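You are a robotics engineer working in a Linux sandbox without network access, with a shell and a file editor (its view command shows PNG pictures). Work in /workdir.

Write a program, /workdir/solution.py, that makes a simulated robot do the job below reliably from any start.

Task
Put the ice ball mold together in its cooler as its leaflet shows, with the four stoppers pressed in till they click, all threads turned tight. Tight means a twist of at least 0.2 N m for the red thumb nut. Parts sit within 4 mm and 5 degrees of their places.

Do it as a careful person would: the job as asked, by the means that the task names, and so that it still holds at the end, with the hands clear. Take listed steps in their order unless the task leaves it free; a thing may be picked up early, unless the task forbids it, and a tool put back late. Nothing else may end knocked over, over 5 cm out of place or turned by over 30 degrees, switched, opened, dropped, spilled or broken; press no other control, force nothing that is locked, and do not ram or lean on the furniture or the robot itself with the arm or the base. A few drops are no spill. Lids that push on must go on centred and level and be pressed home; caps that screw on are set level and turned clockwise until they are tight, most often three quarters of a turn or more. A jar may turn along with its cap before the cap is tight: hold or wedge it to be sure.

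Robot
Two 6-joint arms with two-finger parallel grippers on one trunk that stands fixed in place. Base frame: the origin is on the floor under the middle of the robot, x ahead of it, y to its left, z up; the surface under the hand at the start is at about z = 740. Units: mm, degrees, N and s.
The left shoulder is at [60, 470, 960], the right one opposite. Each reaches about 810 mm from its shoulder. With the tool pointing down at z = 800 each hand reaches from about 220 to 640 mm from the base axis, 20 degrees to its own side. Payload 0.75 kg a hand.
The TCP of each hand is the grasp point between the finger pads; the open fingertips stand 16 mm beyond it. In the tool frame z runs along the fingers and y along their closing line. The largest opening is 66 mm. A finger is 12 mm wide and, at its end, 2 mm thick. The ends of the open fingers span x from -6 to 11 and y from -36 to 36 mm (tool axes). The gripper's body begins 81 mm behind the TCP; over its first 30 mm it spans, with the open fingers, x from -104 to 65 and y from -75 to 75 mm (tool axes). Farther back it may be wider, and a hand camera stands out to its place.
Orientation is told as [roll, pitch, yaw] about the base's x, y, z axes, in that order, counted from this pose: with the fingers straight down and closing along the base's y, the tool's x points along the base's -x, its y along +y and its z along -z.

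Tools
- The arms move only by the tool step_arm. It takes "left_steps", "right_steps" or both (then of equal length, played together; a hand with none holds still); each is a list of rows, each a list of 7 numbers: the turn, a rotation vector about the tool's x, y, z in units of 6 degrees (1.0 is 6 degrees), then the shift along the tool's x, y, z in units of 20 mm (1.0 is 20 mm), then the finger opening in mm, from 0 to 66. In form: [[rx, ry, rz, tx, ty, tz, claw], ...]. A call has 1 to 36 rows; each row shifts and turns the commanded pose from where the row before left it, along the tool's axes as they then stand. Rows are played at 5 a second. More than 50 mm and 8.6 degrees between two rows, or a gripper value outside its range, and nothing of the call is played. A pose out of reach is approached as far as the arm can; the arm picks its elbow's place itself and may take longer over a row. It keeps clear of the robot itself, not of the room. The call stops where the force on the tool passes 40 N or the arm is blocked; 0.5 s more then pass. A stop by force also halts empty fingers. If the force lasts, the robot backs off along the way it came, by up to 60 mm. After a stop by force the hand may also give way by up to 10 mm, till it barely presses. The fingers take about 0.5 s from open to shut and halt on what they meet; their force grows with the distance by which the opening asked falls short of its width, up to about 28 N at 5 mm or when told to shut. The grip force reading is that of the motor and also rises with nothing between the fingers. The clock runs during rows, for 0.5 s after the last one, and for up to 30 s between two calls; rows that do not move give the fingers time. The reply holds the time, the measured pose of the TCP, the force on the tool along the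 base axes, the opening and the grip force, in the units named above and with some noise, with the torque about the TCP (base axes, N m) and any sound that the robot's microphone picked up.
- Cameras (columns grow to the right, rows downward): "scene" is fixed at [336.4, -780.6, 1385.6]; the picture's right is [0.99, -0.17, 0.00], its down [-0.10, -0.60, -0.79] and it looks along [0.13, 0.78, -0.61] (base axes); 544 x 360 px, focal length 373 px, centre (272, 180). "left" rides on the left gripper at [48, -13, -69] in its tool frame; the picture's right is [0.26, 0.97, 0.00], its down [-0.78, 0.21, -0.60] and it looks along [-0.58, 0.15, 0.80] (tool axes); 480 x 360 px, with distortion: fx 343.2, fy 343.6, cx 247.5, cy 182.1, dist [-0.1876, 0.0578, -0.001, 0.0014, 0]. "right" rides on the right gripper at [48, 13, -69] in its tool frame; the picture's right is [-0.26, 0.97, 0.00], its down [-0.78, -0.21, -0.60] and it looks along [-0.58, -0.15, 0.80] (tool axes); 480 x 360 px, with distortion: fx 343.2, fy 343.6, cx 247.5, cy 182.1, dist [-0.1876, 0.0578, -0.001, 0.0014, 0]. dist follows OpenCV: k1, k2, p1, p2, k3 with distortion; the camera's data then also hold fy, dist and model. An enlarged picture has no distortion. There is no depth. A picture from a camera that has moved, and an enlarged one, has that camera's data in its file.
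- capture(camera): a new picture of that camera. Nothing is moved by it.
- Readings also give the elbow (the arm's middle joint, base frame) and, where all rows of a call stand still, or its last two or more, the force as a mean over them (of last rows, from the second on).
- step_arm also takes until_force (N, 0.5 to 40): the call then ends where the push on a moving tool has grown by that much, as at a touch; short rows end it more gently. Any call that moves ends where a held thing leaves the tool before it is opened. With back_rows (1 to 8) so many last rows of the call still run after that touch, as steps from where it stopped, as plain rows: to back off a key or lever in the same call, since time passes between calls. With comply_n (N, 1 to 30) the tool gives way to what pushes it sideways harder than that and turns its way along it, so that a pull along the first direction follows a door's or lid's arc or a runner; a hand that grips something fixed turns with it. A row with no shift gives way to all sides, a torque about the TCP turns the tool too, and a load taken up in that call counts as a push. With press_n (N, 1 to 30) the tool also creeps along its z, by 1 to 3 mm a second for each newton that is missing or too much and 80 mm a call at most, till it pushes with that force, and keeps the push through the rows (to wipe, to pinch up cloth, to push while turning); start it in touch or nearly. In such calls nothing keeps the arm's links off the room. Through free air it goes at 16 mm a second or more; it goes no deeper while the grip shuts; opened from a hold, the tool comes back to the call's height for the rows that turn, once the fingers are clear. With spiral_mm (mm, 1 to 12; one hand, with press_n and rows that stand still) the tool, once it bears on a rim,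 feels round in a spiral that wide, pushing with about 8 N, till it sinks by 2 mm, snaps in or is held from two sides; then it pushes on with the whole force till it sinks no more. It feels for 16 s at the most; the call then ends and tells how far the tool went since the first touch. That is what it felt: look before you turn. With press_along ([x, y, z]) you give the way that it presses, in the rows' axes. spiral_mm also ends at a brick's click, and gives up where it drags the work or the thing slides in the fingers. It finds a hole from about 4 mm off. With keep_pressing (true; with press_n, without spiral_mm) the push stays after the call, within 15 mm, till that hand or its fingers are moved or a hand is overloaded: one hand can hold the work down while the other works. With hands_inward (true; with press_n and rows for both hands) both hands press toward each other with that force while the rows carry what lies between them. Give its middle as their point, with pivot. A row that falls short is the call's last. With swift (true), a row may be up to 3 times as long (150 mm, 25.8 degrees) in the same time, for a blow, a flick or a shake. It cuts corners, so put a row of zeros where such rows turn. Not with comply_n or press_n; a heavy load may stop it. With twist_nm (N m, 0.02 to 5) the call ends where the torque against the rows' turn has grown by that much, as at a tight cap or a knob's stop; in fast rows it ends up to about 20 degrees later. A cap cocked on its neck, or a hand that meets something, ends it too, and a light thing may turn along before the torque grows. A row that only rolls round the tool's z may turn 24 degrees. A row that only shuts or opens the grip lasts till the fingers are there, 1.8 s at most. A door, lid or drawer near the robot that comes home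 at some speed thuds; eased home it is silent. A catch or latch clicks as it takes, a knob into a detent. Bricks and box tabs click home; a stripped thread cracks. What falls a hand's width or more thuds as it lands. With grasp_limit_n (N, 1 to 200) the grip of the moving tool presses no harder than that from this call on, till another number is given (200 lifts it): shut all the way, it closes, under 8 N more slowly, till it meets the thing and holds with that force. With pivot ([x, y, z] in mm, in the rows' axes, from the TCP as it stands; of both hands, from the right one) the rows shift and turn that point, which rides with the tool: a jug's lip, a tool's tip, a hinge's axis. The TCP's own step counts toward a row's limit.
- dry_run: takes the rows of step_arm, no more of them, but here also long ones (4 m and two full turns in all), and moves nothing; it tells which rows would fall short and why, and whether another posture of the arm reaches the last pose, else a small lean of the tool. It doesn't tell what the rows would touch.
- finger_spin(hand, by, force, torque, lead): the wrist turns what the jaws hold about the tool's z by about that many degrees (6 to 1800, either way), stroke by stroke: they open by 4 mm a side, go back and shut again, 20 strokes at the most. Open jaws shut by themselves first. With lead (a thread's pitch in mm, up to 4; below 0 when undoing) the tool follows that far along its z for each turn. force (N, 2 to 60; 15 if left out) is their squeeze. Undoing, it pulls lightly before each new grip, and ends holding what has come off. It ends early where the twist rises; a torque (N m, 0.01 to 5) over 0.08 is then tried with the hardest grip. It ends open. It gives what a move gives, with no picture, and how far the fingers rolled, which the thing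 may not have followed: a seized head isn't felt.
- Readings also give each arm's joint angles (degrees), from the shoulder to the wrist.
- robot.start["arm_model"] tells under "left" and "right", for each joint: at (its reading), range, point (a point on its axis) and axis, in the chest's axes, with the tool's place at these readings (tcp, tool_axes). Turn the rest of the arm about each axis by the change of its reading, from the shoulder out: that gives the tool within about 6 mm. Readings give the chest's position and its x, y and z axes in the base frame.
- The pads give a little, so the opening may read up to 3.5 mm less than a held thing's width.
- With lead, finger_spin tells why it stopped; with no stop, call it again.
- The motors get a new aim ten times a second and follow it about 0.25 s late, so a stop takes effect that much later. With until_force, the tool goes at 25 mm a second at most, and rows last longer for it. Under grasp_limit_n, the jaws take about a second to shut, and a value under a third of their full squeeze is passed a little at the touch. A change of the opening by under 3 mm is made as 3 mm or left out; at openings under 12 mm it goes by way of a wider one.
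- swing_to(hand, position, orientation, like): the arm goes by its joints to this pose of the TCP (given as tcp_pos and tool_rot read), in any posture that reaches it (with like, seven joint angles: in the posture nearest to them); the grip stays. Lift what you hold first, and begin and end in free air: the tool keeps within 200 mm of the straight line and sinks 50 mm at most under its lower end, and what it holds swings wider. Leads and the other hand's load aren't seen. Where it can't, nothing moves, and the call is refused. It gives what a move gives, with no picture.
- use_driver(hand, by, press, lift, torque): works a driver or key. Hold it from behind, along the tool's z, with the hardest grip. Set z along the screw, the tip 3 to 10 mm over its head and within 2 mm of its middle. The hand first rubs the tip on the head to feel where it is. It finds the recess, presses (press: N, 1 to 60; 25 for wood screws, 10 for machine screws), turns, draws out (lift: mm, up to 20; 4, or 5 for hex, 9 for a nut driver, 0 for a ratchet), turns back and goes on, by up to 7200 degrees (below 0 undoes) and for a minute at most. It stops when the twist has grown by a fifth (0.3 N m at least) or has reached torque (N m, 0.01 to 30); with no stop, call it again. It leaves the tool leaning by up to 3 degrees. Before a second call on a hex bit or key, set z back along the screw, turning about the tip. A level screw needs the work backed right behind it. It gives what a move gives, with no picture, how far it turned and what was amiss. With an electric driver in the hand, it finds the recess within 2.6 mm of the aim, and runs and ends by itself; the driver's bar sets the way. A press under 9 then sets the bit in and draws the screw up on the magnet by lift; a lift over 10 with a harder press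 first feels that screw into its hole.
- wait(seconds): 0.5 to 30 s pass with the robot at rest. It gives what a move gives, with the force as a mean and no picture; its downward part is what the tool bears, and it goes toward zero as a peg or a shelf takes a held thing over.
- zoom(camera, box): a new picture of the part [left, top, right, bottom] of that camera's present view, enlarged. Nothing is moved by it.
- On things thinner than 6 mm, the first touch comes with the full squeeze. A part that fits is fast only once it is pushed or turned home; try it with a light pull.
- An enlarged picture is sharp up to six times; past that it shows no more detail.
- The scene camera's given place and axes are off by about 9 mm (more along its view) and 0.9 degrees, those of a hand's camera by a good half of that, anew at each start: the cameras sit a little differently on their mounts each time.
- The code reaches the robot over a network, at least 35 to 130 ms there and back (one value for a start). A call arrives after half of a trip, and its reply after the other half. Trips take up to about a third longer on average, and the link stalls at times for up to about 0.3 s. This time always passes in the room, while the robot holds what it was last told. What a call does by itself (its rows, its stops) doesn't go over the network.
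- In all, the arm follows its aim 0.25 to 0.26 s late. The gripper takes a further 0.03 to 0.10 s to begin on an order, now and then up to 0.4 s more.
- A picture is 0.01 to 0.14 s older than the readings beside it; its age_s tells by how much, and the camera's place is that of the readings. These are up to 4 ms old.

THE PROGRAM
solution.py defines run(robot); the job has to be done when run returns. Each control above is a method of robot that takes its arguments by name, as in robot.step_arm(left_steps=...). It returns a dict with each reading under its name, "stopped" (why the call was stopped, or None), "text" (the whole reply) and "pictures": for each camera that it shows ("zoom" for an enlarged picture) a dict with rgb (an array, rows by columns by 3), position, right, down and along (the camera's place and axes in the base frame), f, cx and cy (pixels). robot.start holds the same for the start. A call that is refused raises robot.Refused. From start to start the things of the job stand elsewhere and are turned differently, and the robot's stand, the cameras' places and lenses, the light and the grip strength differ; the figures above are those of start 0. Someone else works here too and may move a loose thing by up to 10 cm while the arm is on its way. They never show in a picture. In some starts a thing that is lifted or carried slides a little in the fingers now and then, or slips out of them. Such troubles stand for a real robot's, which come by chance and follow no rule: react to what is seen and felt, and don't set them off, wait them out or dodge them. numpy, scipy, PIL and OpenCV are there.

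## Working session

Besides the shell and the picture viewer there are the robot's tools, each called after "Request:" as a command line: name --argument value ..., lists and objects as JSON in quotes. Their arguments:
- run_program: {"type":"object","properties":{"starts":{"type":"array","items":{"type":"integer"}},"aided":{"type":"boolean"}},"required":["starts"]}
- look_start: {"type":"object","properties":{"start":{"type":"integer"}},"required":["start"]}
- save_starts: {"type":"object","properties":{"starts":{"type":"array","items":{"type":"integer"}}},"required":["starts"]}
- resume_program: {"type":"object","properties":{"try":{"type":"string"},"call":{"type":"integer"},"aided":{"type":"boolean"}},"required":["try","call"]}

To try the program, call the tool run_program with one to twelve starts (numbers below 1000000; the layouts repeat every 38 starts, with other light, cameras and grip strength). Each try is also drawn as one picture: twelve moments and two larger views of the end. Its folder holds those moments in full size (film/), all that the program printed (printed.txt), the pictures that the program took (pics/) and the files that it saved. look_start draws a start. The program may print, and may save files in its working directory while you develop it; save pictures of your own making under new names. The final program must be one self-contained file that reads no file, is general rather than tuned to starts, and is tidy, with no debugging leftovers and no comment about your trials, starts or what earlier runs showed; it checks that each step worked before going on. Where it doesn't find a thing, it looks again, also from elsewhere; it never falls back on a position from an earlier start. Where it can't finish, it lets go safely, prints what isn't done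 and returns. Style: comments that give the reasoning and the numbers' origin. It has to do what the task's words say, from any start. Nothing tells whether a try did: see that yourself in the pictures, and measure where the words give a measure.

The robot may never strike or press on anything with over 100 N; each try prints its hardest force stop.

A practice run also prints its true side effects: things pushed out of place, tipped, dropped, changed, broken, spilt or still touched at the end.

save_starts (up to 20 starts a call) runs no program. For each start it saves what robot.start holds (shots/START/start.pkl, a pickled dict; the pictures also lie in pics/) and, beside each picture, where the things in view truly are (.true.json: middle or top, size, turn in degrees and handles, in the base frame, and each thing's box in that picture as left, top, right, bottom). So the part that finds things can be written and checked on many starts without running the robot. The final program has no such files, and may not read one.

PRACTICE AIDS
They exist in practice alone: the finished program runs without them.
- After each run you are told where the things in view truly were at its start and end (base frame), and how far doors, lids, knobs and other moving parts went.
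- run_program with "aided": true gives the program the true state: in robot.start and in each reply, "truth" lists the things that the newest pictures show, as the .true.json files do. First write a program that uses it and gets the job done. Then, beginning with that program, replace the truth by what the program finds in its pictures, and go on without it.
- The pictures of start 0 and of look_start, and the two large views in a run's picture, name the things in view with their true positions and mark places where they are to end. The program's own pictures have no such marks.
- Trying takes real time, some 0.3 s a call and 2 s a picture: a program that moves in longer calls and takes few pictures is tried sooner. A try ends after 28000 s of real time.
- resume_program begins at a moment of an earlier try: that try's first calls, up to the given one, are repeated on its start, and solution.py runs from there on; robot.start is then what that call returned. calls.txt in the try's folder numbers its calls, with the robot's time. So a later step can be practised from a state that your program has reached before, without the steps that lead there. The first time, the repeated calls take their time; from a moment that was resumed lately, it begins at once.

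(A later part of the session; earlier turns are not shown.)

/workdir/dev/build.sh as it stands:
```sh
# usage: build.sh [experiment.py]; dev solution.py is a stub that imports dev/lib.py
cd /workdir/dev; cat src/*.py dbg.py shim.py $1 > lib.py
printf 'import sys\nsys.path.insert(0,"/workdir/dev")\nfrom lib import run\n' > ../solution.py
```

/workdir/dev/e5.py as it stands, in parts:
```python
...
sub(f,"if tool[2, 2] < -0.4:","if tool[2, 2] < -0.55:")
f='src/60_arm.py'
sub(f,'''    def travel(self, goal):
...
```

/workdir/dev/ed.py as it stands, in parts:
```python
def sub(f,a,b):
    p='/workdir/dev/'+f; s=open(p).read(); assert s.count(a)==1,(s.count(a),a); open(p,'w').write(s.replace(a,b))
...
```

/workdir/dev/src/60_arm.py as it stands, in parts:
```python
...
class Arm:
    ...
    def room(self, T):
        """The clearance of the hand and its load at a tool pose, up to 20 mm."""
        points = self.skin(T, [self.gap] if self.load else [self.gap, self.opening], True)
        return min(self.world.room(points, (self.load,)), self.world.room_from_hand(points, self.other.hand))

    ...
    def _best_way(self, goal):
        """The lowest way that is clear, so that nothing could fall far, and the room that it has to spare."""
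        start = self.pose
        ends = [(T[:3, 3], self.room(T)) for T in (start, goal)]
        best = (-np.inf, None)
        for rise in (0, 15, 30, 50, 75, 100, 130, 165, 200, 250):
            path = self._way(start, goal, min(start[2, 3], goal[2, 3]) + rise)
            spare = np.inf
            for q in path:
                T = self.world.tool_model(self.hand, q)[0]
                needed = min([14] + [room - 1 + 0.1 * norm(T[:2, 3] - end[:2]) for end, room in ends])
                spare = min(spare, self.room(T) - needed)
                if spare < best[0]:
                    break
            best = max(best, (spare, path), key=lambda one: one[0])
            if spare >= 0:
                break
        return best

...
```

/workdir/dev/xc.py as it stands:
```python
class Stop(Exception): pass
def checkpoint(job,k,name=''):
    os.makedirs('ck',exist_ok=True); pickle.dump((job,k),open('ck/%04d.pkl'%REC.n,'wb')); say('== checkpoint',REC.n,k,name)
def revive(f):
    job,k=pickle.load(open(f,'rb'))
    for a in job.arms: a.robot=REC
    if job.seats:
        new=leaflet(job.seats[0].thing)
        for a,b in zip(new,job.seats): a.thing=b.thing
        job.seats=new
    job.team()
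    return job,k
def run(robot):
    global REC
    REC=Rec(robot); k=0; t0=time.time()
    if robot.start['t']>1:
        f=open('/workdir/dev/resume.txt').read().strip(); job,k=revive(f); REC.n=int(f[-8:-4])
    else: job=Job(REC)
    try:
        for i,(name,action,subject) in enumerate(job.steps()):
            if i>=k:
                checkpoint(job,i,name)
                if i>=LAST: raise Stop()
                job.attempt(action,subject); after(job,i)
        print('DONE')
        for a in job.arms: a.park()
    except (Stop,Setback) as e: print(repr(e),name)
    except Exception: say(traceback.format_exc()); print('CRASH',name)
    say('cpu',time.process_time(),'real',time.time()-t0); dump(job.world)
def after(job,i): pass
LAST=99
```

```bash
cd /workdir/dev; export OMP_NUM_THREADS=1 OPENBLAS_NUM_THREADS=1; python3 - <<'EOF'
from ed import *
sub('src/60_arm.py',"ends = [(T[:3, 3], self.room(T)) for T in (start, goal)]","ends = [(start[:3, 3], self.room(start)), (goal[:3, 3], max(self.room(goal), 2))]")
EOF
sh build.sh xc.py; (timeout 570 python3 dry.py seed=2 mess=1 $(seq 0 2 37) > d0.txt 2>&1 &  timeout 570 python3 dry.py seed=2 mess=1 $(seq 1 2 37) > d1.txt 2>&1; wait); sort -n d0.txt d1.txt | cut -c1-250
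```

```text
0 [cup 308,126] coo^0 @342,6(+14) sto^16 sto7 sto^21 sto7 |  | 4 27s
1 [cup 300,337] coo^0 @337,59(+9) |  | 3 24s
2 coo^0 @434,9(+6) pla3 sto3 sto11 sto^9 sto8 sto^10 sto7 |  | 3 27s
3 [thumb nut 550,86] coo^0R @381,-42(+3) nut3 sto4 sto^9 sto8 sto^8 sto8 sto^10 sto8 |  | 5 29s
4 [cup 382,222] coo^0 @431,8(+3) sto3 sto9 sto^8 sto7 |  | 2 23s
5 coo^0 @337,59(+9) sto^8 sto7 sto^9 sto7 sto^9 sto7 |  | 6 31s
6 coo^0 @384,77(+6) pan3 car3 pla3 sto7 |  | 3 25s
7 [stopper 574,302] coo^0 @346,9(+18) sto^8 sto7 sto^9 sto7 |  | 4 25s
8 [stopper 523,172] coo^0R @336,-43(+8) sto3 sto8 |  | 2 23s
9 [cup 329,308] coo^0 @390,22(+12) sto^8 sto8 sto^8 sto7 |  | 4 28s
10 [stopper 478,178] coo^0 @343,24(+15) sto8 sto^7 sto7 |  | 3 26s
11 [clamp plate 348,-285] coo^0 @339,59(+11) |  | 3 27s
12 [cup 337,348] coo^0 @383,82(+5) pan3 car3 pla3 sto9 sto^7 sto7 sto^8 sto7 hoo3 |  | 5 31s
13 [cup 428,521] coo^1 @423,83(-4) pan6 car^9 car4 pla^3 pla5 sto9 sto^8 sto7 hoo3 |  | 3 28s
14 [stopper 489,319] coo^0R @345,-9(+17) sto9 sto^8 sto7 sto^8 sto7 |  | 4 28s
15 [dome 539,366] coo^0R @371,-56(-6) nut3 sto4 sto3 sto^9 sto8 |  | 3 26s
16 [stopper 503,231] coo^0R @344,7(+16) sto^8 sto7 |  | 3 25s
17 coo^0R @346,2(+18) sto9 sto^8 sto7 sto^9 sto7 |  | 5 26s
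18 coo^0 @337,108(+9) car4 pla3 sto^7 sto6 |  | 2 23s
19 [cup 412,463] coo^0 @346,21(+18) sto9 sto^7 sto7 sto^7 sto7 |  | 4 23s
20 [clamp plate 432,-373] coo^0 @388,20(+10) sto^8 sto7 |  | 3 23s
21 [cup 315,73] coo^0R @335,-46(+7) sto3 sto^7 sto7 sto^8 sto7 |  | 4 26s
22 [cup 461,466] coo^0 @386,23(+8) sto^8 sto7 sto^17 sto7 |  | 3 26s
23 [stopper 650,249] coo^0 @385,21(+7) sto^8 sto8 sto^8 sto7 sto^11 sto7 |  | 5 29s
24 [dome 569,555] coo^0 @376,111(-1) pan3 car5 pla5 sto^8 sto7 sto^8 sto6 hoo3 |  | 3 25s
25 [stopper 632,284] coo^0 @381,109(+3) pan4 car6 pla3 sto^7 sto7 sto^8 sto7 sto^11 sto7 hoo3 |  | 6 29s
26 [stopper 557,325] coo^0 @381,108(+3) pan4 car6 pla8 sto^7 sto6 hoo4 |  | 2 23s
27 [dome 544,196] coo^0 @389,21(+11) sto^8 sto7 sto^8 sto7 |  | 4 24s
28 [thumb nut 548,154] coo^1R @389,7(+11) sto3 sto9 sto^8 sto7 sto^9 sto7 |  | 4 27s
29 [stopper 550,336] coo^0 @387,20(+9) sto9 sto^8 sto7 sto^8 sto7 |  | 4 26s
30 [cup 347,415] coo^0 @382,71(+4) pla3 sto^8 sto7 sto^11 sto7 |  | 4 26s
31 [stopper 614,437] pan4 coo^0 @382,109(+4) pan4 car6 pla5 sto^8 sto7 sto^8 sto6 hoo4 |  | 4 29s
32 [cup 382,196] coo^0 @345,21(+17) sto6 |  | 2 24s
33 [stopper 573,417] coo^0R @385,-42(+7) nut3 sto4 sto3 sto9 |  | 3 22s
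34 [dome 487,333] coo^0R @342,6(+14) |  | 3 26s
35 [cup 286,244] coo^0 @345,7(+17) sto^9 sto7 |  | 3 26s
36 [cup 340,257] coo^0R @387,7(+9) sto3 sto^22 sto7 |  | 3 27s
37 coo^0R @390,7(+12) sto3 sto8 sto12 sto^8 sto7 |  | 3 24s
```

Request:
run_program --starts '[116,117,127,142,145,8,114,131]'

```text
start 116: the program ran to its end; ended at 1670 s after 1173 calls; force stops 0; side effects: none; picture: runs/034_start116/film.png
truly, at the start (base frame, mm): mold cooler middle [499.0, 33.0, 768.0], turned 168.0 degrees; water pan middle [473.0, -175.0, 763.0], turned -90.0 degrees; mold carrier middle [637.0, -175.0, 789.0], turned -90.0 degrees; blue mold cup middle [475.0, 390.0, 766.0], turned -90.0 degrees; white mold dome middle [555.0, 390.0, 770.0], turned -90.0 degrees; blue mold cup middle [475.0, 323.0, 766.0], turned -90.0 degrees; white mold dome middle [555.0, 323.0, 770.0], turned -90.0 degrees; blue mold cup middle [475.0, 256.0, 766.0], turned -90.0 degrees; white mold dome middle [555.0, 256.0, 770.0], turned -90.0 degrees; blue mold cup middle [475.0, 189.0, 766.0], turned -90.0 degrees; white mold dome middle [555.0, 189.0, 770.0], turned -90.0 degrees; clamp plate middle [447.0, -328.0, 761.0], turned 7.0 degrees; cooler hood middle [625.0, -365.0, 808.0], turned -90.0 degrees; orange stopper middle [656.0, 413.0, 756.0], turned -131.0 degrees; orange stopper middle [617.0, 369.0, 756.0], turned 72.0 degrees; orange stopper middle [605.0, 266.0, 756.0], turned 120.0 degrees
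truly, at the end (base frame, mm): mold cooler middle [428.0, 15.0, 768.0], turned 180.0 degrees; blue mold cup middle [393.0, 49.0, 799.0], turned 73.0 degrees; white mold dome middle [462.0, 48.0, 832.0], turned -135.0 degrees; blue mold cup middle [462.0, 48.0, 799.0], turned 69.0 degrees; white mold dome middle [392.0, -18.0, 832.0], turned -124.0 degrees; blue mold cup middle [393.0, -18.0, 799.0], turned 131.0 degrees; white mold dome middle [393.0, 49.0, 832.0], turned 174.0 degrees; blue mold cup middle [461.0, -20.0, 799.0], turned 99.0 degrees; white mold dome middle [462.0, -19.0, 832.0], turned -117.0 degrees; cooler hood middle [428.0, 15.0, 848.0], turned -91.0 degrees; orange stopper middle [393.0, 49.0, 857.0], turned -163.0 degrees; orange stopper middle [392.0, -18.0, 858.0], turned -156.0 degrees; orange stopper middle [462.0, 48.0, 857.0], turned 47.0 degrees; orange stopper middle [462.0, -19.0, 857.0], turned -132.0 degrees; red thumb nut middle [427.0, -46.0, 854.0], turned -164.0 degrees; red thumb nut middle [429.0, 76.0, 854.0], turned 132.0 degrees
DONE

start 117: the program ran to its end; ended at 1530 s after 989 calls; force stops 0; side effects: none; picture: runs/034_start117/film.png
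truly, at the start (base frame, mm): mold cooler middle [582.0, -66.0, 768.0], turned -91.0 degrees; water pan middle [434.0, -266.0, 763.0], turned -90.0 degrees; mold carrier middle [598.0, -267.0, 789.0], turned -90.0 degrees; blue mold cup middle [425.0, 290.0, 766.0], turned -90.0 degrees; white mold dome middle [505.0, 290.0, 770.0], turned -90.0 degrees; blue mold cup middle [425.0, 223.0, 766.0], turned -90.0 degrees; white mold dome middle [505.0, 223.0, 770.0], turned -90.0 degrees; blue mold cup middle [425.0, 156.0, 766.0], turned -90.0 degrees; white mold dome middle [505.0, 156.0, 770.0], turned -90.0 degrees; blue mold cup middle [425.0, 89.0, 766.0], turned -90.0 degrees; white mold dome middle [505.0, 89.0, 770.0], turned -90.0 degrees; clamp plate middle [378.0, -440.0, 761.0], turned -65.0 degrees; cooler hood middle [585.0, -457.0, 808.0], turned -90.0 degrees; orange stopper middle [570.0, 370.0, 748.0], turned -72.0 degrees; orange stopper middle [557.0, 259.0, 756.0], turned -100.0 degrees; orange stopper middle [623.0, 76.0, 756.0], turned 148.0 degrees
truly, at the end (base frame, mm): mold cooler middle [374.0, -37.0, 768.0], turned -89.0 degrees; mold carrier middle [374.0, -37.0, 821.0], turned -90.0 degrees; blue mold cup middle [408.0, -3.0, 799.0], turned -124.0 degrees; white mold dome middle [407.0, -3.0, 832.0], turned -118.0 degrees; blue mold cup middle [340.0, -71.0, 799.0], turned 118.0 degrees; white mold dome middle [340.0, -3.0, 832.0], turned -129.0 degrees; blue mold cup middle [409.0, -70.0, 799.0], turned 99.0 degrees; white mold dome middle [340.0, -71.0, 832.0], turned -116.0 degrees; blue mold cup middle [339.0, -3.0, 799.0], turned -46.0 degrees; white mold dome middle [409.0, -69.0, 832.0], turned -102.0 degrees; clamp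 plate middle [373.0, -36.0, 854.0], turned 91.0 degrees; cooler hood middle [585.0, -457.0, 808.0], turned -90.0 degrees; orange stopper middle [340.0, -70.0, 859.0], turned -28.0 degrees; orange stopper middle [409.0, -69.0, 859.0], turned 61.0 degrees; orange stopper middle [622.0, 76.0, 756.0], turned -176.0 degrees; orange stopper middle [407.0, -3.0, 859.0], turned 49.0 degrees
Setback('no hand can bring a stopper to its place') setting a stopper in its place

start 127: the program ran to its end; ended at 741 s after 490 calls; force stops 0; side effects: none; picture: runs/034_start127/film.png
truly, at the start (base frame, mm): mold cooler middle [629.0, 82.0, 768.0], turned 12.0 degrees; water pan middle [479.0, -120.0, 763.0], turned -89.0 degrees; mold carrier middle [643.0, -118.0, 789.0], turned -89.0 degrees; blue mold cup middle [475.0, 440.0, 766.0], turned -90.0 degrees; white mold dome middle [555.0, 440.0, 770.0], turned -90.0 degrees; blue mold cup middle [475.0, 373.0, 766.0], turned -90.0 degrees; white mold dome middle [555.0, 373.0, 770.0], turned -90.0 degrees; blue mold cup middle [475.0, 306.0, 766.0], turned -90.0 degrees; white mold dome middle [555.0, 306.0, 770.0], turned -90.0 degrees; blue mold cup middle [475.0, 239.0, 766.0], turned -90.0 degrees; white mold dome middle [555.0, 239.0, 770.0], turned -90.0 degrees; clamp plate middle [441.0, -298.0, 761.0], turned -169.0 degrees; cooler hood middle [617.0, -291.0, 808.0], turned -89.0 degrees; orange stopper middle [603.0, 513.0, 748.0], turned -51.0 degrees; orange stopper middle [608.0, 240.0, 756.0], turned 68.0 degrees; orange stopper middle [635.0, 368.0, 761.0], turned -90.0 degrees
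truly, at the end (base frame, mm): mold cooler middle [422.0, 81.0, 768.0], turned 1.0 degrees; water pan middle [422.0, 82.0, 765.0], turned 91.0 degrees; mold carrier middle [423.0, 81.0, 821.0], turned -89.0 degrees; blue mold cup middle [477.0, 446.0, 766.0], turned -92.0 degrees; white mold dome middle [555.0, 440.0, 770.0], turned -90.0 degrees; blue mold cup middle [458.0, 48.0, 799.0], turned 119.0 degrees; white mold dome middle [555.0, 373.0, 770.0], turned -90.0 degrees; blue mold cup middle [390.0, 46.0, 799.0], turned -34.0 degrees; white mold dome middle [555.0, 306.0, 770.0], turned -90.0 degrees; blue mold cup middle [475.0, 239.0, 766.0], turned -90.0 degrees; white mold dome middle [555.0, 239.0, 770.0], turned -90.0 degrees; clamp plate middle [441.0, -298.0, 761.0], turned -169.0 degrees; cooler hood middle [617.0, -291.0, 808.0], turned -89.0 degrees; orange stopper middle [603.0, 513.0, 748.0], turned -51.0 degrees; orange stopper middle [609.0, 239.0, 756.0], turned -26.0 degrees; orange stopper middle [635.0, 368.0, 761.0], turned -90.0 degrees
Setback("the left hand doesn't get to its place") setting a cup in its place

start 142: the program ran to its end; ended at 1518 s after 1048 calls; force stops 1, the hardest at 40 N; side effects: none; picture: runs/034_start142/film.png
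truly, at the start (base frame, mm): mold cooler middle [550.0, -14.0, 768.0], turned 84.0 degrees; water pan middle [415.0, -208.0, 763.0], turned -91.0 degrees; mold carrier middle [579.0, -211.0, 789.0], turned -91.0 degrees; blue mold cup middle [425.0, 340.0, 766.0], turned -90.0 degrees; white mold dome middle [505.0, 340.0, 770.0], turned -90.0 degrees; blue mold cup middle [425.0, 273.0, 766.0], turned -90.0 degrees; white mold dome middle [505.0, 273.0, 770.0], turned -90.0 degrees; blue mold cup middle [425.0, 206.0, 766.0], turned -90.0 degrees; white mold dome middle [505.0, 206.0, 770.0], turned -90.0 degrees; blue mold cup middle [425.0, 139.0, 766.0], turned -90.0 degrees; white mold dome middle [505.0, 139.0, 770.0], turned -90.0 degrees; clamp plate middle [391.0, -398.0, 761.0], turned -91.0 degrees; cooler hood middle [563.0, -401.0, 808.0], turned -91.0 degrees; orange stopper middle [578.0, 375.0, 756.0], turned 156.0 degrees; orange stopper middle [563.0, 315.0, 756.0], turned -133.0 degrees; orange stopper middle [558.0, 279.0, 756.0], turned -90.0 degrees
truly, at the end (base frame, mm): mold cooler middle [376.0, 6.0, 768.0], turned 90.0 degrees; blue mold cup middle [410.0, 41.0, 799.0], turned -138.0 degrees; white mold dome middle [342.0, 41.0, 832.0], turned 4.0 degrees; blue mold cup middle [342.0, -26.0, 799.0], turned -34.0 degrees; white mold dome middle [410.0, 41.0, 832.0], turned -136.0 degrees; blue mold cup middle [410.0, -27.0, 799.0], turned 63.0 degrees; white mold dome middle [410.0, -27.0, 832.0], turned -122.0 degrees; blue mold cup middle [342.0, 41.0, 799.0], turned -46.0 degrees; white mold dome middle [342.0, -27.0, 832.0], turned -107.0 degrees; cooler hood middle [376.0, 6.0, 848.0], turned -90.0 degrees; orange stopper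 middle [342.0, 41.0, 857.0], turned 17.0 degrees; orange stopper middle [410.0, 41.0, 858.0], turned 30.0 degrees; orange stopper middle [342.0, -27.0, 857.0], turned -154.0 degrees; orange stopper middle [410.0, -27.0, 858.0], turned 67.0 degrees; red thumb nut middle [376.0, 68.0, 854.0], turned 4.0 degrees; red thumb nut middle [375.0, -54.0, 854.0], turned -45.0 degrees
DONE

start 145: the program ran to its end; ended at 1478 s after 1032 calls; force stops 0; side effects: none; picture: runs/034_start145/film.png
truly, at the start (base frame, mm): mold cooler middle [592.0, 110.0, 768.0], turned 5.0 degrees; water pan middle [394.0, -41.0, 763.0], turned -158.0 degrees; mold carrier middle [587.0, -75.0, 789.0], turned -90.0 degrees; blue mold cup middle [425.0, 490.0, 766.0], turned -90.0 degrees; white mold dome middle [505.0, 490.0, 770.0], turned -90.0 degrees; blue mold cup middle [425.0, 423.0, 766.0], turned -90.0 degrees; white mold dome middle [505.0, 423.0, 770.0], turned -90.0 degrees; blue mold cup middle [425.0, 356.0, 766.0], turned -90.0 degrees; white mold dome middle [505.0, 356.0, 770.0], turned -90.0 degrees; blue mold cup middle [392.0, 270.0, 766.0], turned -65.0 degrees; white mold dome middle [517.0, 242.0, 768.0], turned -102.0 degrees; clamp plate middle [403.0, -265.0, 761.0], turned -90.0 degrees; cooler hood middle [575.0, -265.0, 808.0], turned -90.0 degrees; orange stopper middle [637.0, 529.0, 748.0], turned -57.0 degrees; orange stopper middle [585.0, 460.0, 761.0], turned -90.0 degrees; orange stopper middle [585.0, 418.0, 761.0], turned -90.0 degrees
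truly, at the end (base frame, mm): mold cooler middle [379.0, 112.0, 768.0], turned 1.0 degrees; blue mold cup middle [345.0, 78.0, 799.0], turned 148.0 degrees; white mold dome middle [413.0, 80.0, 832.0], turned -4.0 degrees; blue mold cup middle [344.0, 145.0, 799.0], turned 62.0 degrees; white mold dome middle [412.0, 147.0, 832.0], turned 14.0 degrees; blue mold cup middle [412.0, 147.0, 799.0], turned -41.0 degrees; white mold dome middle [344.0, 79.0, 832.0], turned 125.0 degrees; blue mold cup middle [414.0, 79.0, 799.0], turned 85.0 degrees; white mold dome middle [344.0, 146.0, 832.0], turned 161.0 degrees; cooler hood middle [379.0, 112.0, 848.0], turned -89.0 degrees; orange stopper middle [344.0, 146.0, 857.0], turned -10.0 degrees; orange stopper middle [344.0, 79.0, 857.0], turned 43.0 degrees; orange stopper middle [412.0, 147.0, 857.0], turned 92.0 degrees; orange stopper middle [413.0, 80.0, 857.0], turned 135.0 degrees; red thumb nut middle [378.0, 173.0, 854.0], turned -134.0 degrees; red thumb nut middle [380.0, 51.0, 854.0], turned -12.0 degrees
DONE

start 8: the program ran to its end; ended at 1584 s after 1102 calls; force stops 0; side effects: none; picture: runs/034_start8/film.png
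truly, at the start (base frame, mm): mold cooler middle [461.0, -64.0, 768.0], turned -92.0 degrees; water pan middle [377.0, -256.0, 763.0], turned -92.0 degrees; mold carrier middle [537.0, -275.0, 789.0], turned -90.0 degrees; blue mold cup middle [386.0, 292.0, 766.0], turned -93.0 degrees; white mold dome middle [466.0, 288.0, 770.0], turned -93.0 degrees; blue mold cup middle [383.0, 225.0, 766.0], turned -93.0 degrees; white mold dome middle [463.0, 221.0, 770.0], turned -93.0 degrees; blue mold cup middle [380.0, 158.0, 766.0], turned -93.0 degrees; white mold dome middle [460.0, 154.0, 770.0], turned -93.0 degrees; blue mold cup middle [377.0, 91.0, 766.0], turned -93.0 degrees; white mold dome middle [457.0, 87.0, 770.0], turned -93.0 degrees; clamp plate middle [353.0, -465.0, 761.0], turned -90.0 degrees; cooler hood middle [525.0, -465.0, 808.0], turned -90.0 degrees; orange stopper middle [546.0, 296.0, 761.0], turned -93.0 degrees; orange stopper middle [544.0, 254.0, 761.0], turned -93.0 degrees; orange stopper middle [542.0, 213.0, 761.0], turned -93.0 degrees
truly, at the end (base frame, mm): mold cooler middle [334.0, -41.0, 768.0], turned -91.0 degrees; mold carrier middle [333.0, -41.0, 821.0], turned 88.0 degrees; blue mold cup middle [368.0, -9.0, 799.0], turned 5.0 degrees; white mold dome middle [300.0, -6.0, 832.0], turned 99.0 degrees; blue mold cup middle [298.0, -75.0, 799.0], turned 122.0 degrees; white mold dome middle [368.0, -9.0, 832.0], turned 77.0 degrees; blue mold cup middle [365.0, -77.0, 799.0], turned 72.0 degrees; white mold dome middle [298.0, -74.0, 832.0], turned -110.0 degrees; blue mold cup middle [300.0, -7.0, 799.0], turned -42.0 degrees; white mold dome middle [365.0, -77.0, 832.0], turned -114.0 degrees; clamp plate middle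 [334.0, -40.0, 854.0], turned -92.0 degrees; cooler hood middle [525.0, -465.0, 808.0], turned -90.0 degrees; orange stopper middle [368.0, -9.0, 857.0], turned 86.0 degrees; orange stopper middle [298.0, -74.0, 858.0], turned -3.0 degrees; orange stopper middle [365.0, -77.0, 857.0], turned -80.0 degrees; red thumb nut middle [335.0, 20.0, 854.0], turned -74.0 degrees
Setback("the right hand doesn't get to its place") setting a hood in its place

start 114: the program ran to its end; ended at 342 s after 180 calls; force stops 0; side effects: none; picture: runs/034_start114/film.png
truly, at the start (base frame, mm): mold cooler middle [448.0, 29.0, 768.0], turned -91.0 degrees; water pan middle [373.0, -158.0, 763.0], turned -90.0 degrees; mold carrier middle [537.0, -159.0, 789.0], turned -90.0 degrees; blue mold cup middle [357.0, 392.0, 766.0], turned -92.0 degrees; white mold dome middle [437.0, 389.0, 770.0], turned -92.0 degrees; blue mold cup middle [355.0, 325.0, 766.0], turned -92.0 degrees; white mold dome middle [435.0, 322.0, 770.0], turned -92.0 degrees; blue mold cup middle [353.0, 258.0, 766.0], turned -92.0 degrees; white mold dome middle [433.0, 255.0, 770.0], turned -92.0 degrees; blue mold cup middle [353.0, 170.0, 766.0], turned 1.0 degrees; white mold dome middle [431.0, 188.0, 770.0], turned -92.0 degrees; clamp plate middle [351.0, -348.0, 761.0], turned -90.0 degrees; cooler hood middle [523.0, -349.0, 808.0], turned -90.0 degrees; orange stopper middle [527.0, 436.0, 748.0], turned 74.0 degrees; orange stopper middle [523.0, 383.0, 756.0], turned 177.0 degrees; orange stopper middle [515.0, 315.0, 761.0], turned -92.0 degrees
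truly, at the end (base frame, mm): mold cooler middle [338.0, 21.0, 768.0], turned -90.0 degrees; water pan middle [339.0, 22.0, 765.0], turned -90.0 degrees; mold carrier middle [537.0, -159.0, 789.0], turned -90.0 degrees; blue mold cup middle [357.0, 392.0, 766.0], turned -92.0 degrees; white mold dome middle [437.0, 389.0, 770.0], turned -92.0 degrees; blue mold cup middle [355.0, 325.0, 766.0], turned -92.0 degrees; white mold dome middle [435.0, 322.0, 770.0], turned -92.0 degrees; blue mold cup middle [353.0, 258.0, 766.0], turned -92.0 degrees; white mold dome middle [433.0, 255.0, 770.0], turned -92.0 degrees; blue mold cup middle [353.0, 170.0, 766.0], turned 1.0 degrees; white mold dome middle [431.0, 188.0, 770.0], turned -92.0 degrees; clamp plate middle [351.0, -348.0, 761.0], turned -90.0 degrees; cooler hood middle [523.0, -349.0, 808.0], turned -90.0 degrees; orange stopper middle [527.0, 436.0, 748.0], turned 74.0 degrees; orange stopper middle [523.0, 383.0, 756.0], turned 177.0 degrees; orange stopper middle [515.0, 315.0, 761.0], turned -92.0 degrees
Setback("the water pan doesn't sit in its place") setting a water pan in its place

start 131: the program ran to its end; ended at 1668 s after 1162 calls; force stops 1, the hardest at 40 N; side effects: none; picture: runs/034_start131/film.png
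truly, at the start (base frame, mm): mold cooler middle [412.0, -18.0, 768.0], turned 4.0 degrees; water pan middle [345.0, -215.0, 763.0], turned -84.0 degrees; mold carrier middle [524.0, -220.0, 789.0], turned -89.0 degrees; blue mold cup middle [365.0, 336.0, 766.0], turned -91.0 degrees; white mold dome middle [445.0, 334.0, 770.0], turned -91.0 degrees; blue mold cup middle [363.0, 269.0, 766.0], turned -91.0 degrees; white mold dome middle [443.0, 267.0, 770.0], turned -91.0 degrees; blue mold cup middle [362.0, 202.0, 766.0], turned -91.0 degrees; white mold dome middle [442.0, 200.0, 770.0], turned -91.0 degrees; blue mold cup middle [361.0, 135.0, 766.0], turned -91.0 degrees; white mold dome middle [441.0, 133.0, 770.0], turned -91.0 degrees; clamp plate middle [343.0, -413.0, 761.0], turned -89.0 degrees; cooler hood middle [515.0, -410.0, 808.0], turned -89.0 degrees; orange stopper middle [513.0, 363.0, 756.0], turned -171.0 degrees; orange stopper middle [495.0, 310.0, 756.0], turned -18.0 degrees; orange stopper middle [532.0, 323.0, 756.0], turned 131.0 degrees
truly, at the end (base frame, mm): mold cooler middle [348.0, 3.0, 768.0], turned -1.0 degrees; blue mold cup middle [383.0, 36.0, 799.0], turned 73.0 degrees; white mold dome middle [313.0, -29.0, 832.0], turned -155.0 degrees; blue mold cup middle [313.0, -30.0, 799.0], turned -159.0 degrees; white mold dome middle [381.0, -32.0, 832.0], turned 100.0 degrees; blue mold cup middle [381.0, -32.0, 799.0], turned 116.0 degrees; white mold dome middle [382.0, 37.0, 832.0], turned -136.0 degrees; blue mold cup middle [314.0, 38.0, 799.0], turned -118.0 degrees; white mold dome middle [314.0, 38.0, 832.0], turned -88.0 degrees; cooler hood middle [348.0, 3.0, 848.0], turned 89.0 degrees; orange stopper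 middle [381.0, -32.0, 857.0], turned -179.0 degrees; orange stopper middle [313.0, -29.0, 857.0], turned 42.0 degrees; orange stopper middle [314.0, 38.0, 857.0], turned 8.0 degrees; orange stopper middle [382.0, 37.0, 857.0], turned -178.0 degrees; red thumb nut middle [349.0, 64.0, 854.0], turned -80.0 degrees; red thumb nut middle [346.0, -58.0, 854.0], turned -160.0 degrees
DONE
```

```bash
cd /workdir/dev; for s in 116 117 127 142 145 8 114 131; do echo "== $s"; grep -E "SETBACK|cpu |unsettled|follow|\[" /workdir/runs/034_start$s/log.txt | grep -E "SETBACK|cpu |unsettled|follow|\[step_arm|\[swing" | grep -v "click" | cut -c1-200; done
```

```text
== 116
 573  868    follow 241 241 [0. 0. 0. 0. 0. 0.]
 818 1198    follow 686 686 [0. 0. 0. 0. 0. 0.]
 916 1330    follow 100 100 [0. 0. 0. 0. 0. 0.]
 947 1379    unsettled 2.3758667388359287
1032 1492   [step_arm] {'heard': 'snap'}
1045 1504   [step_arm] {'heard': 'snap'}
1059 1524   [step_arm] {'heard': 'snap'}
1073 1538   [step_arm] {'heard': 'snap'}
1173 1670 cpu 94.678837266 real 3676.936352491379
== 117
  84  204    unsettled 8.803490828306263
  84  204 SETBACK the right hand doesn't get to its place
 670 1035    follow 476 476 [0. 0. 0. 0. 0. 0.]
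 713 1094    follow 491 491 [0. 0. 0. 0. 0. 0.]
 869 1320 SETBACK the stopper isn't where it was
 953 1444 SETBACK no hand can bring a stopper to its place
 959 1461 SETBACK no hand can bring a stopper to its place
 965 1474 SETBACK no hand can bring a stopper to its place
 971 1489 SETBACK no hand can bring a stopper to its place
 977 1502 SETBACK no hand can bring a stopper to its place
 983 1517 SETBACK no hand can bring a stopper to its place
 989 1530 SETBACK no hand can bring a stopper to its place
 989 1530 cpu 99.102909311 real 3322.4555492401123
== 127
  97  218   [step_arm] {'stopped': 'stopped in row 9 (right hand): the held thing left the tool; the commanded pose is now the measured one'}
  97  218 SETBACK the right arm stopped: stopped in row 9 (right hand): the held thing left the tool; the commanded pose is now the measured one
 118  259   [step_arm] {'stopped': 'stopped in row 6 (right hand): the held thing left the tool; the commanded pose is now the measured one'}
 118  259 SETBACK the right arm stopped: stopped in row 6 (right hand): the held thing left the tool; the commanded pose is now the measured one
 234  430    unsettled 3.2925383741540597
 237  434    unsettled 2.9327322197575603
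 238  441 SETBACK the fingers didn't close on the cup
 259  474    unsettled 5.5385997138596865
 259  474 SETBACK the left hand doesn't get to its place
 274  490    unsettled 4.765106273151018
 274  490 SETBACK the left hand doesn't get to its place
 289  506    unsettled 6.28744025815142
 289  506 SETBACK the left hand doesn't get to its place
 304  524    unsettled 5.178551383832218
 304  524 SETBACK the left hand doesn't get to its place
 397  642    unsettled 6.18572253571732
 397  642 SETBACK the left hand doesn't get to its place
 412  657    unsettled 5.79987035867698
 412  657 SETBACK the left hand doesn't get to its place
 427  673    unsettled 3.5794338479922634
 430  677    unsettled 8.032072005611498
 430  677 SETBACK the left hand doesn't get to its place
 445  693    unsettled 5.878594589146694
 445  693 SETBACK the left hand doesn't get to its place
 460  709    unsettled 6.568699510825078
 460  709 SETBACK the left hand doesn't get to its place
 475  725    unsettled 7.235742673411269
 475  725 SETBACK the left hand doesn't get to its place
 490  741    unsettled 7.300289720971458
 490  741 SETBACK the left hand doesn't get to its place
 490  741 cpu 58.309935353 real 1053.5746965408325
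== 142
 227  382 SETBACK the cup isn't where it was
 942 1366   [step_arm] {'heard': 'snap'}
 956 1380   [step_arm] {'heard': 'snap'}
 971 1402   [step_arm] {'heard': 'snap'}
 985 1416   [step_arm] {'heard': 'snap'}
1034 1494    follow 100 100 [0. 0. 0. 0. 0. 0.]
1041 1503   [step_arm] {'stopped': 'stopped in row 2 (left hand): the force on the tool passed its limit at 40 N (the readings are from after the stop); the commanded pose is now the measured one'}
1048 1518 cpu 88.785921399 real 3263.191567182541
== 145
 132  278 SETBACK the water pan doesn't sit in its place
 928 1348   [step_arm] {'heard': 'snap'}
 940 1361   [step_arm] {'heard': 'snap'}
 955 1376   [step_arm] {'heard': 'snap'}
 969 1390   [step_arm] {'heard': 'snap'}
1015 1453    follow 100 100 [0. 0. 0. 0. 0. 0.]
1032 1478 cpu 88.720966803 real 3133.2709708213806
== 8
 899 1336    unsettled 0.840034167535714
 950 1399   [step_arm] {'heard': 'snap'}
 965 1414   [step_arm] {'heard': 'snap'}
 980 1428   [step_arm] {'heard': 'snap'}
 995 1449   [step_arm] {'heard': 'snap'}
1012 1473    unsettled 8.804769347564731
1012 1473 SETBACK the right hand doesn't get to its place
1027 1491    unsettled 9.038216922932829
1027 1491 SETBACK the right hand doesn't get to its place
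1042 1511    unsettled 10.090322868458394
1042 1511 SETBACK the right hand doesn't get to its place
1057 1529    unsettled 8.938500961511831
1057 1529 SETBACK the right hand doesn't get to its place
1072 1547    unsettled 9.364222056365614
1072 1547 SETBACK the right hand doesn't get to its place
1087 1565    unsettled 9.336577409198423
1087 1565 SETBACK the right hand doesn't get to its place
1102 1584    unsettled 9.989267496663597
1102 1584 SETBACK the right hand doesn't get to its place
1102 1584 cpu 89.676163262 real 3433.7612018585205
== 114
  92  203   [step_arm] {'stopped': 'stopped in row 4 (right hand): the held thing left the tool; the commanded pose is now the measured one'}
  92  203 SETBACK the right arm stopped: stopped in row 4 (right hand): the held thing left the tool; the commanded pose is now the measured one
 109  238 SETBACK the water pan isn't where it was
 118  252 SETBACK the water pan isn't where it was
 127  267 SETBACK the water pan isn't where it was
 136  281 SETBACK the water pan isn't where it was
 145  296 SETBACK the water pan isn't where it was
 180  341 SETBACK the water pan doesn't sit in its place
 180  341 cpu 31.202613223 real 444.41872787475586
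== 131
 858 1250    follow 100 100 [0. 0. 0. 0. 0. 0.]
 900 1311    follow 100 100 [0. 0. 0. 0. 0. 0.]
 906 1318    follow 100 100 [0. 0. 0. 0. 0. 0.]
1002 1458    unsettled 3.2956818125793395
1063 1533   [step_arm] {'heard': 'snap'}
1076 1546   [step_arm] {'heard': 'snap'}
1089 1564   [step_arm] {'heard': 'snap'}
1101 1576   [step_arm] {'heard': 'snap'}
1155 1653   [step_arm] {'stopped': 'stopped in row 3 (left hand): the force on the tool passed its limit at 40 N (the readings are from after the stop); the commanded pose is now the measured one'}
1162 1668 cpu 104.127986086 real 3679.201830625534
```

```bash
cd /workdir/dev; cat show.py; cat t17.py; awk '$1>=998 && $1<=1030' ../runs/034_start8/log.txt | cut -c1-200; echo; awk '$1>=70 && $1<=100' ../runs/034_start117/log.txt | cut -c1-200
```

```text
# show.py RUN START [calls... | a-b] : replays pictures with the current code and draws the estimates
import sys,glob; from lib import *; from util import *
def load(f):
    b,h,p=pickle.load(open(f,'rb')); p['rgb']=cv2.imdecode(p['rgb'],1); w=pickle.loads(b); w.cov=w.cov.astype(float); w.__dict__.setdefault('rear',None); return w,h,p
def files(run,start,sel=()):
    fs=sorted(glob.glob('/workdir/runs/%03d_start%s/g/*.pkl'%(int(run),start))); n=lambda f:int(f[-8:-4]); out=[]
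    for s in sel:
        a,_,b=s.partition('-'); out+=[f for f in fs if int(a)<=n(f)<=int(b or a)]
    return out if sel else fs
if __name__=='__main__':
    opt=dict(a.split('=') for a in sys.argv if '=' in a); A=[a for a in sys.argv if '=' not in a]; ims=[]; k=float(opt.get('k',1))
    for f in files(A[1],A[2],A[3:]):
        w,h,p=load(f); g=Glance(w,h,p)
        if opt.get('v'): print(f[-8:-4])
        if not opt.get('pre'): g.track_all()
        if opt.get('s'): g.search(*PARTS)
        im=cv2.resize(p['rgb'],None,fx=k,fy=k,interpolation=cv2.INTER_CUBIC) if opt.get('raw') else overlay(g,p['rgb'],k); cv2.putText(im,f[-8:-4]+h[0],(3,14),0,.5,(255,255,0)); ims.append(im)
    sheet(ims,int(opt.get('c',min(len(ims),4 if k<=1 else 2))))
def rectify(g,rgb,T,xr,zr,k=20):
    """picture laid on the plane through T's z axis that faces the camera; grid every mm (ticks)"""
    eye=apply(inv(T),g.camera[:3,3]); side=unit(np.cross(UP,eye)); xs=np.arange(xr[0],xr[1],1/k); zs=np.arange(zr[1],zr[0],-1/k)
    P=xs[None,:,None]*side+zs[:,None,None]*UP; im=View.sample(rgb,g.view.project(apply(inv(g.camera)@T,P)),cv2.INTER_CUBIC).copy()
    for x in range(int(xr[0]),int(xr[1])+1):
        for z in range(int(zr[0]),int(zr[1])+1):
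            cv2.circle(im,(int((x-xr[0])*k),int((zr[1]-z)*k)),2 if x%5==0 and z%5==0 else 0,(0,0,255) if x or z else (0,0,0),-1)
    return im,90-np.arccos(unit(eye)[2])/RAD
from show import *
run,st=int(sys.argv[1]),int(sys.argv[2]); a,b=int(sys.argv[3]),int(sys.argv[4])
fs=files(run,st); ns=np.array([int(f[-8:-4]) for f in fs])
f=open('/workdir/runs/%03d_start%d/moves.pkl'%(run,st),'rb'); cur=None
while 1:
    try: m=pickle.load(f)
    except EOFError: break
    if a<=m['n']<=b:
        k=max(np.searchsorted(ns,m['n'])-1,0)
        if cur!=k: w,h,p=load(fs[k]); Glance(w,h,p).track_all(); cur=k
        h=m['hand']; T=w.tool_model(h,m['q'])[0]
        rooms=[round(float(w.room(apply(T,s),())),1) for s in (finger_skin(round(w.gap[h]),1),finger_skin(round(w.gap[h]),-1),*HAND_BODY)]
        print(m['n'],h[0],m['push'],T[:3,3],'err',difference(forward(h,m['q'])[0],forward(h,m['path'][-1])[0])[:3].round(1),m['q'].round(),rooms,m['F'])
 998 1452      right sees True 5 / 18
 999 1452      left sees True 5 / 18
 999 1452    height stopper [ 0.26 -0.11  0.14]
 999 1452 == checkpoint 999 26 setting a hood in its place
 999 1452 plan hood right 0.2 [ 527.6  -464.13  748.21] 0 lean 0 0 to [333.63 -40.37 789.11] 0
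1012 1473    unsettled 8.804769347564731
1012 1473 SETBACK the right hand doesn't get to its place
1015 1477 plan hood right 0.2 [ 527.43 -464.12  748.2 ] 0 lean 0 0 to [333.66 -40.44 789.11] 0
1027 1491    unsettled 9.038216922932829
1027 1491 SETBACK the right hand doesn't get to its place
1030 1495 plan hood right 0.2 [ 527.38 -464.12  748.19] 0 lean 0 0 to [333.74 -40.42 789.1 ] 0

  74  186    took cooler gap 12.9 [ 0.13  0.96 -1.01  0.26 -0.3  -0.12]
  84  204    unsettled 8.803490828306263
  84  204 SETBACK the right hand doesn't get to its place
  96  225    took cooler gap 12.9 [-0.26 -0.38 -2.06  0.01 -0.    0.08]
```

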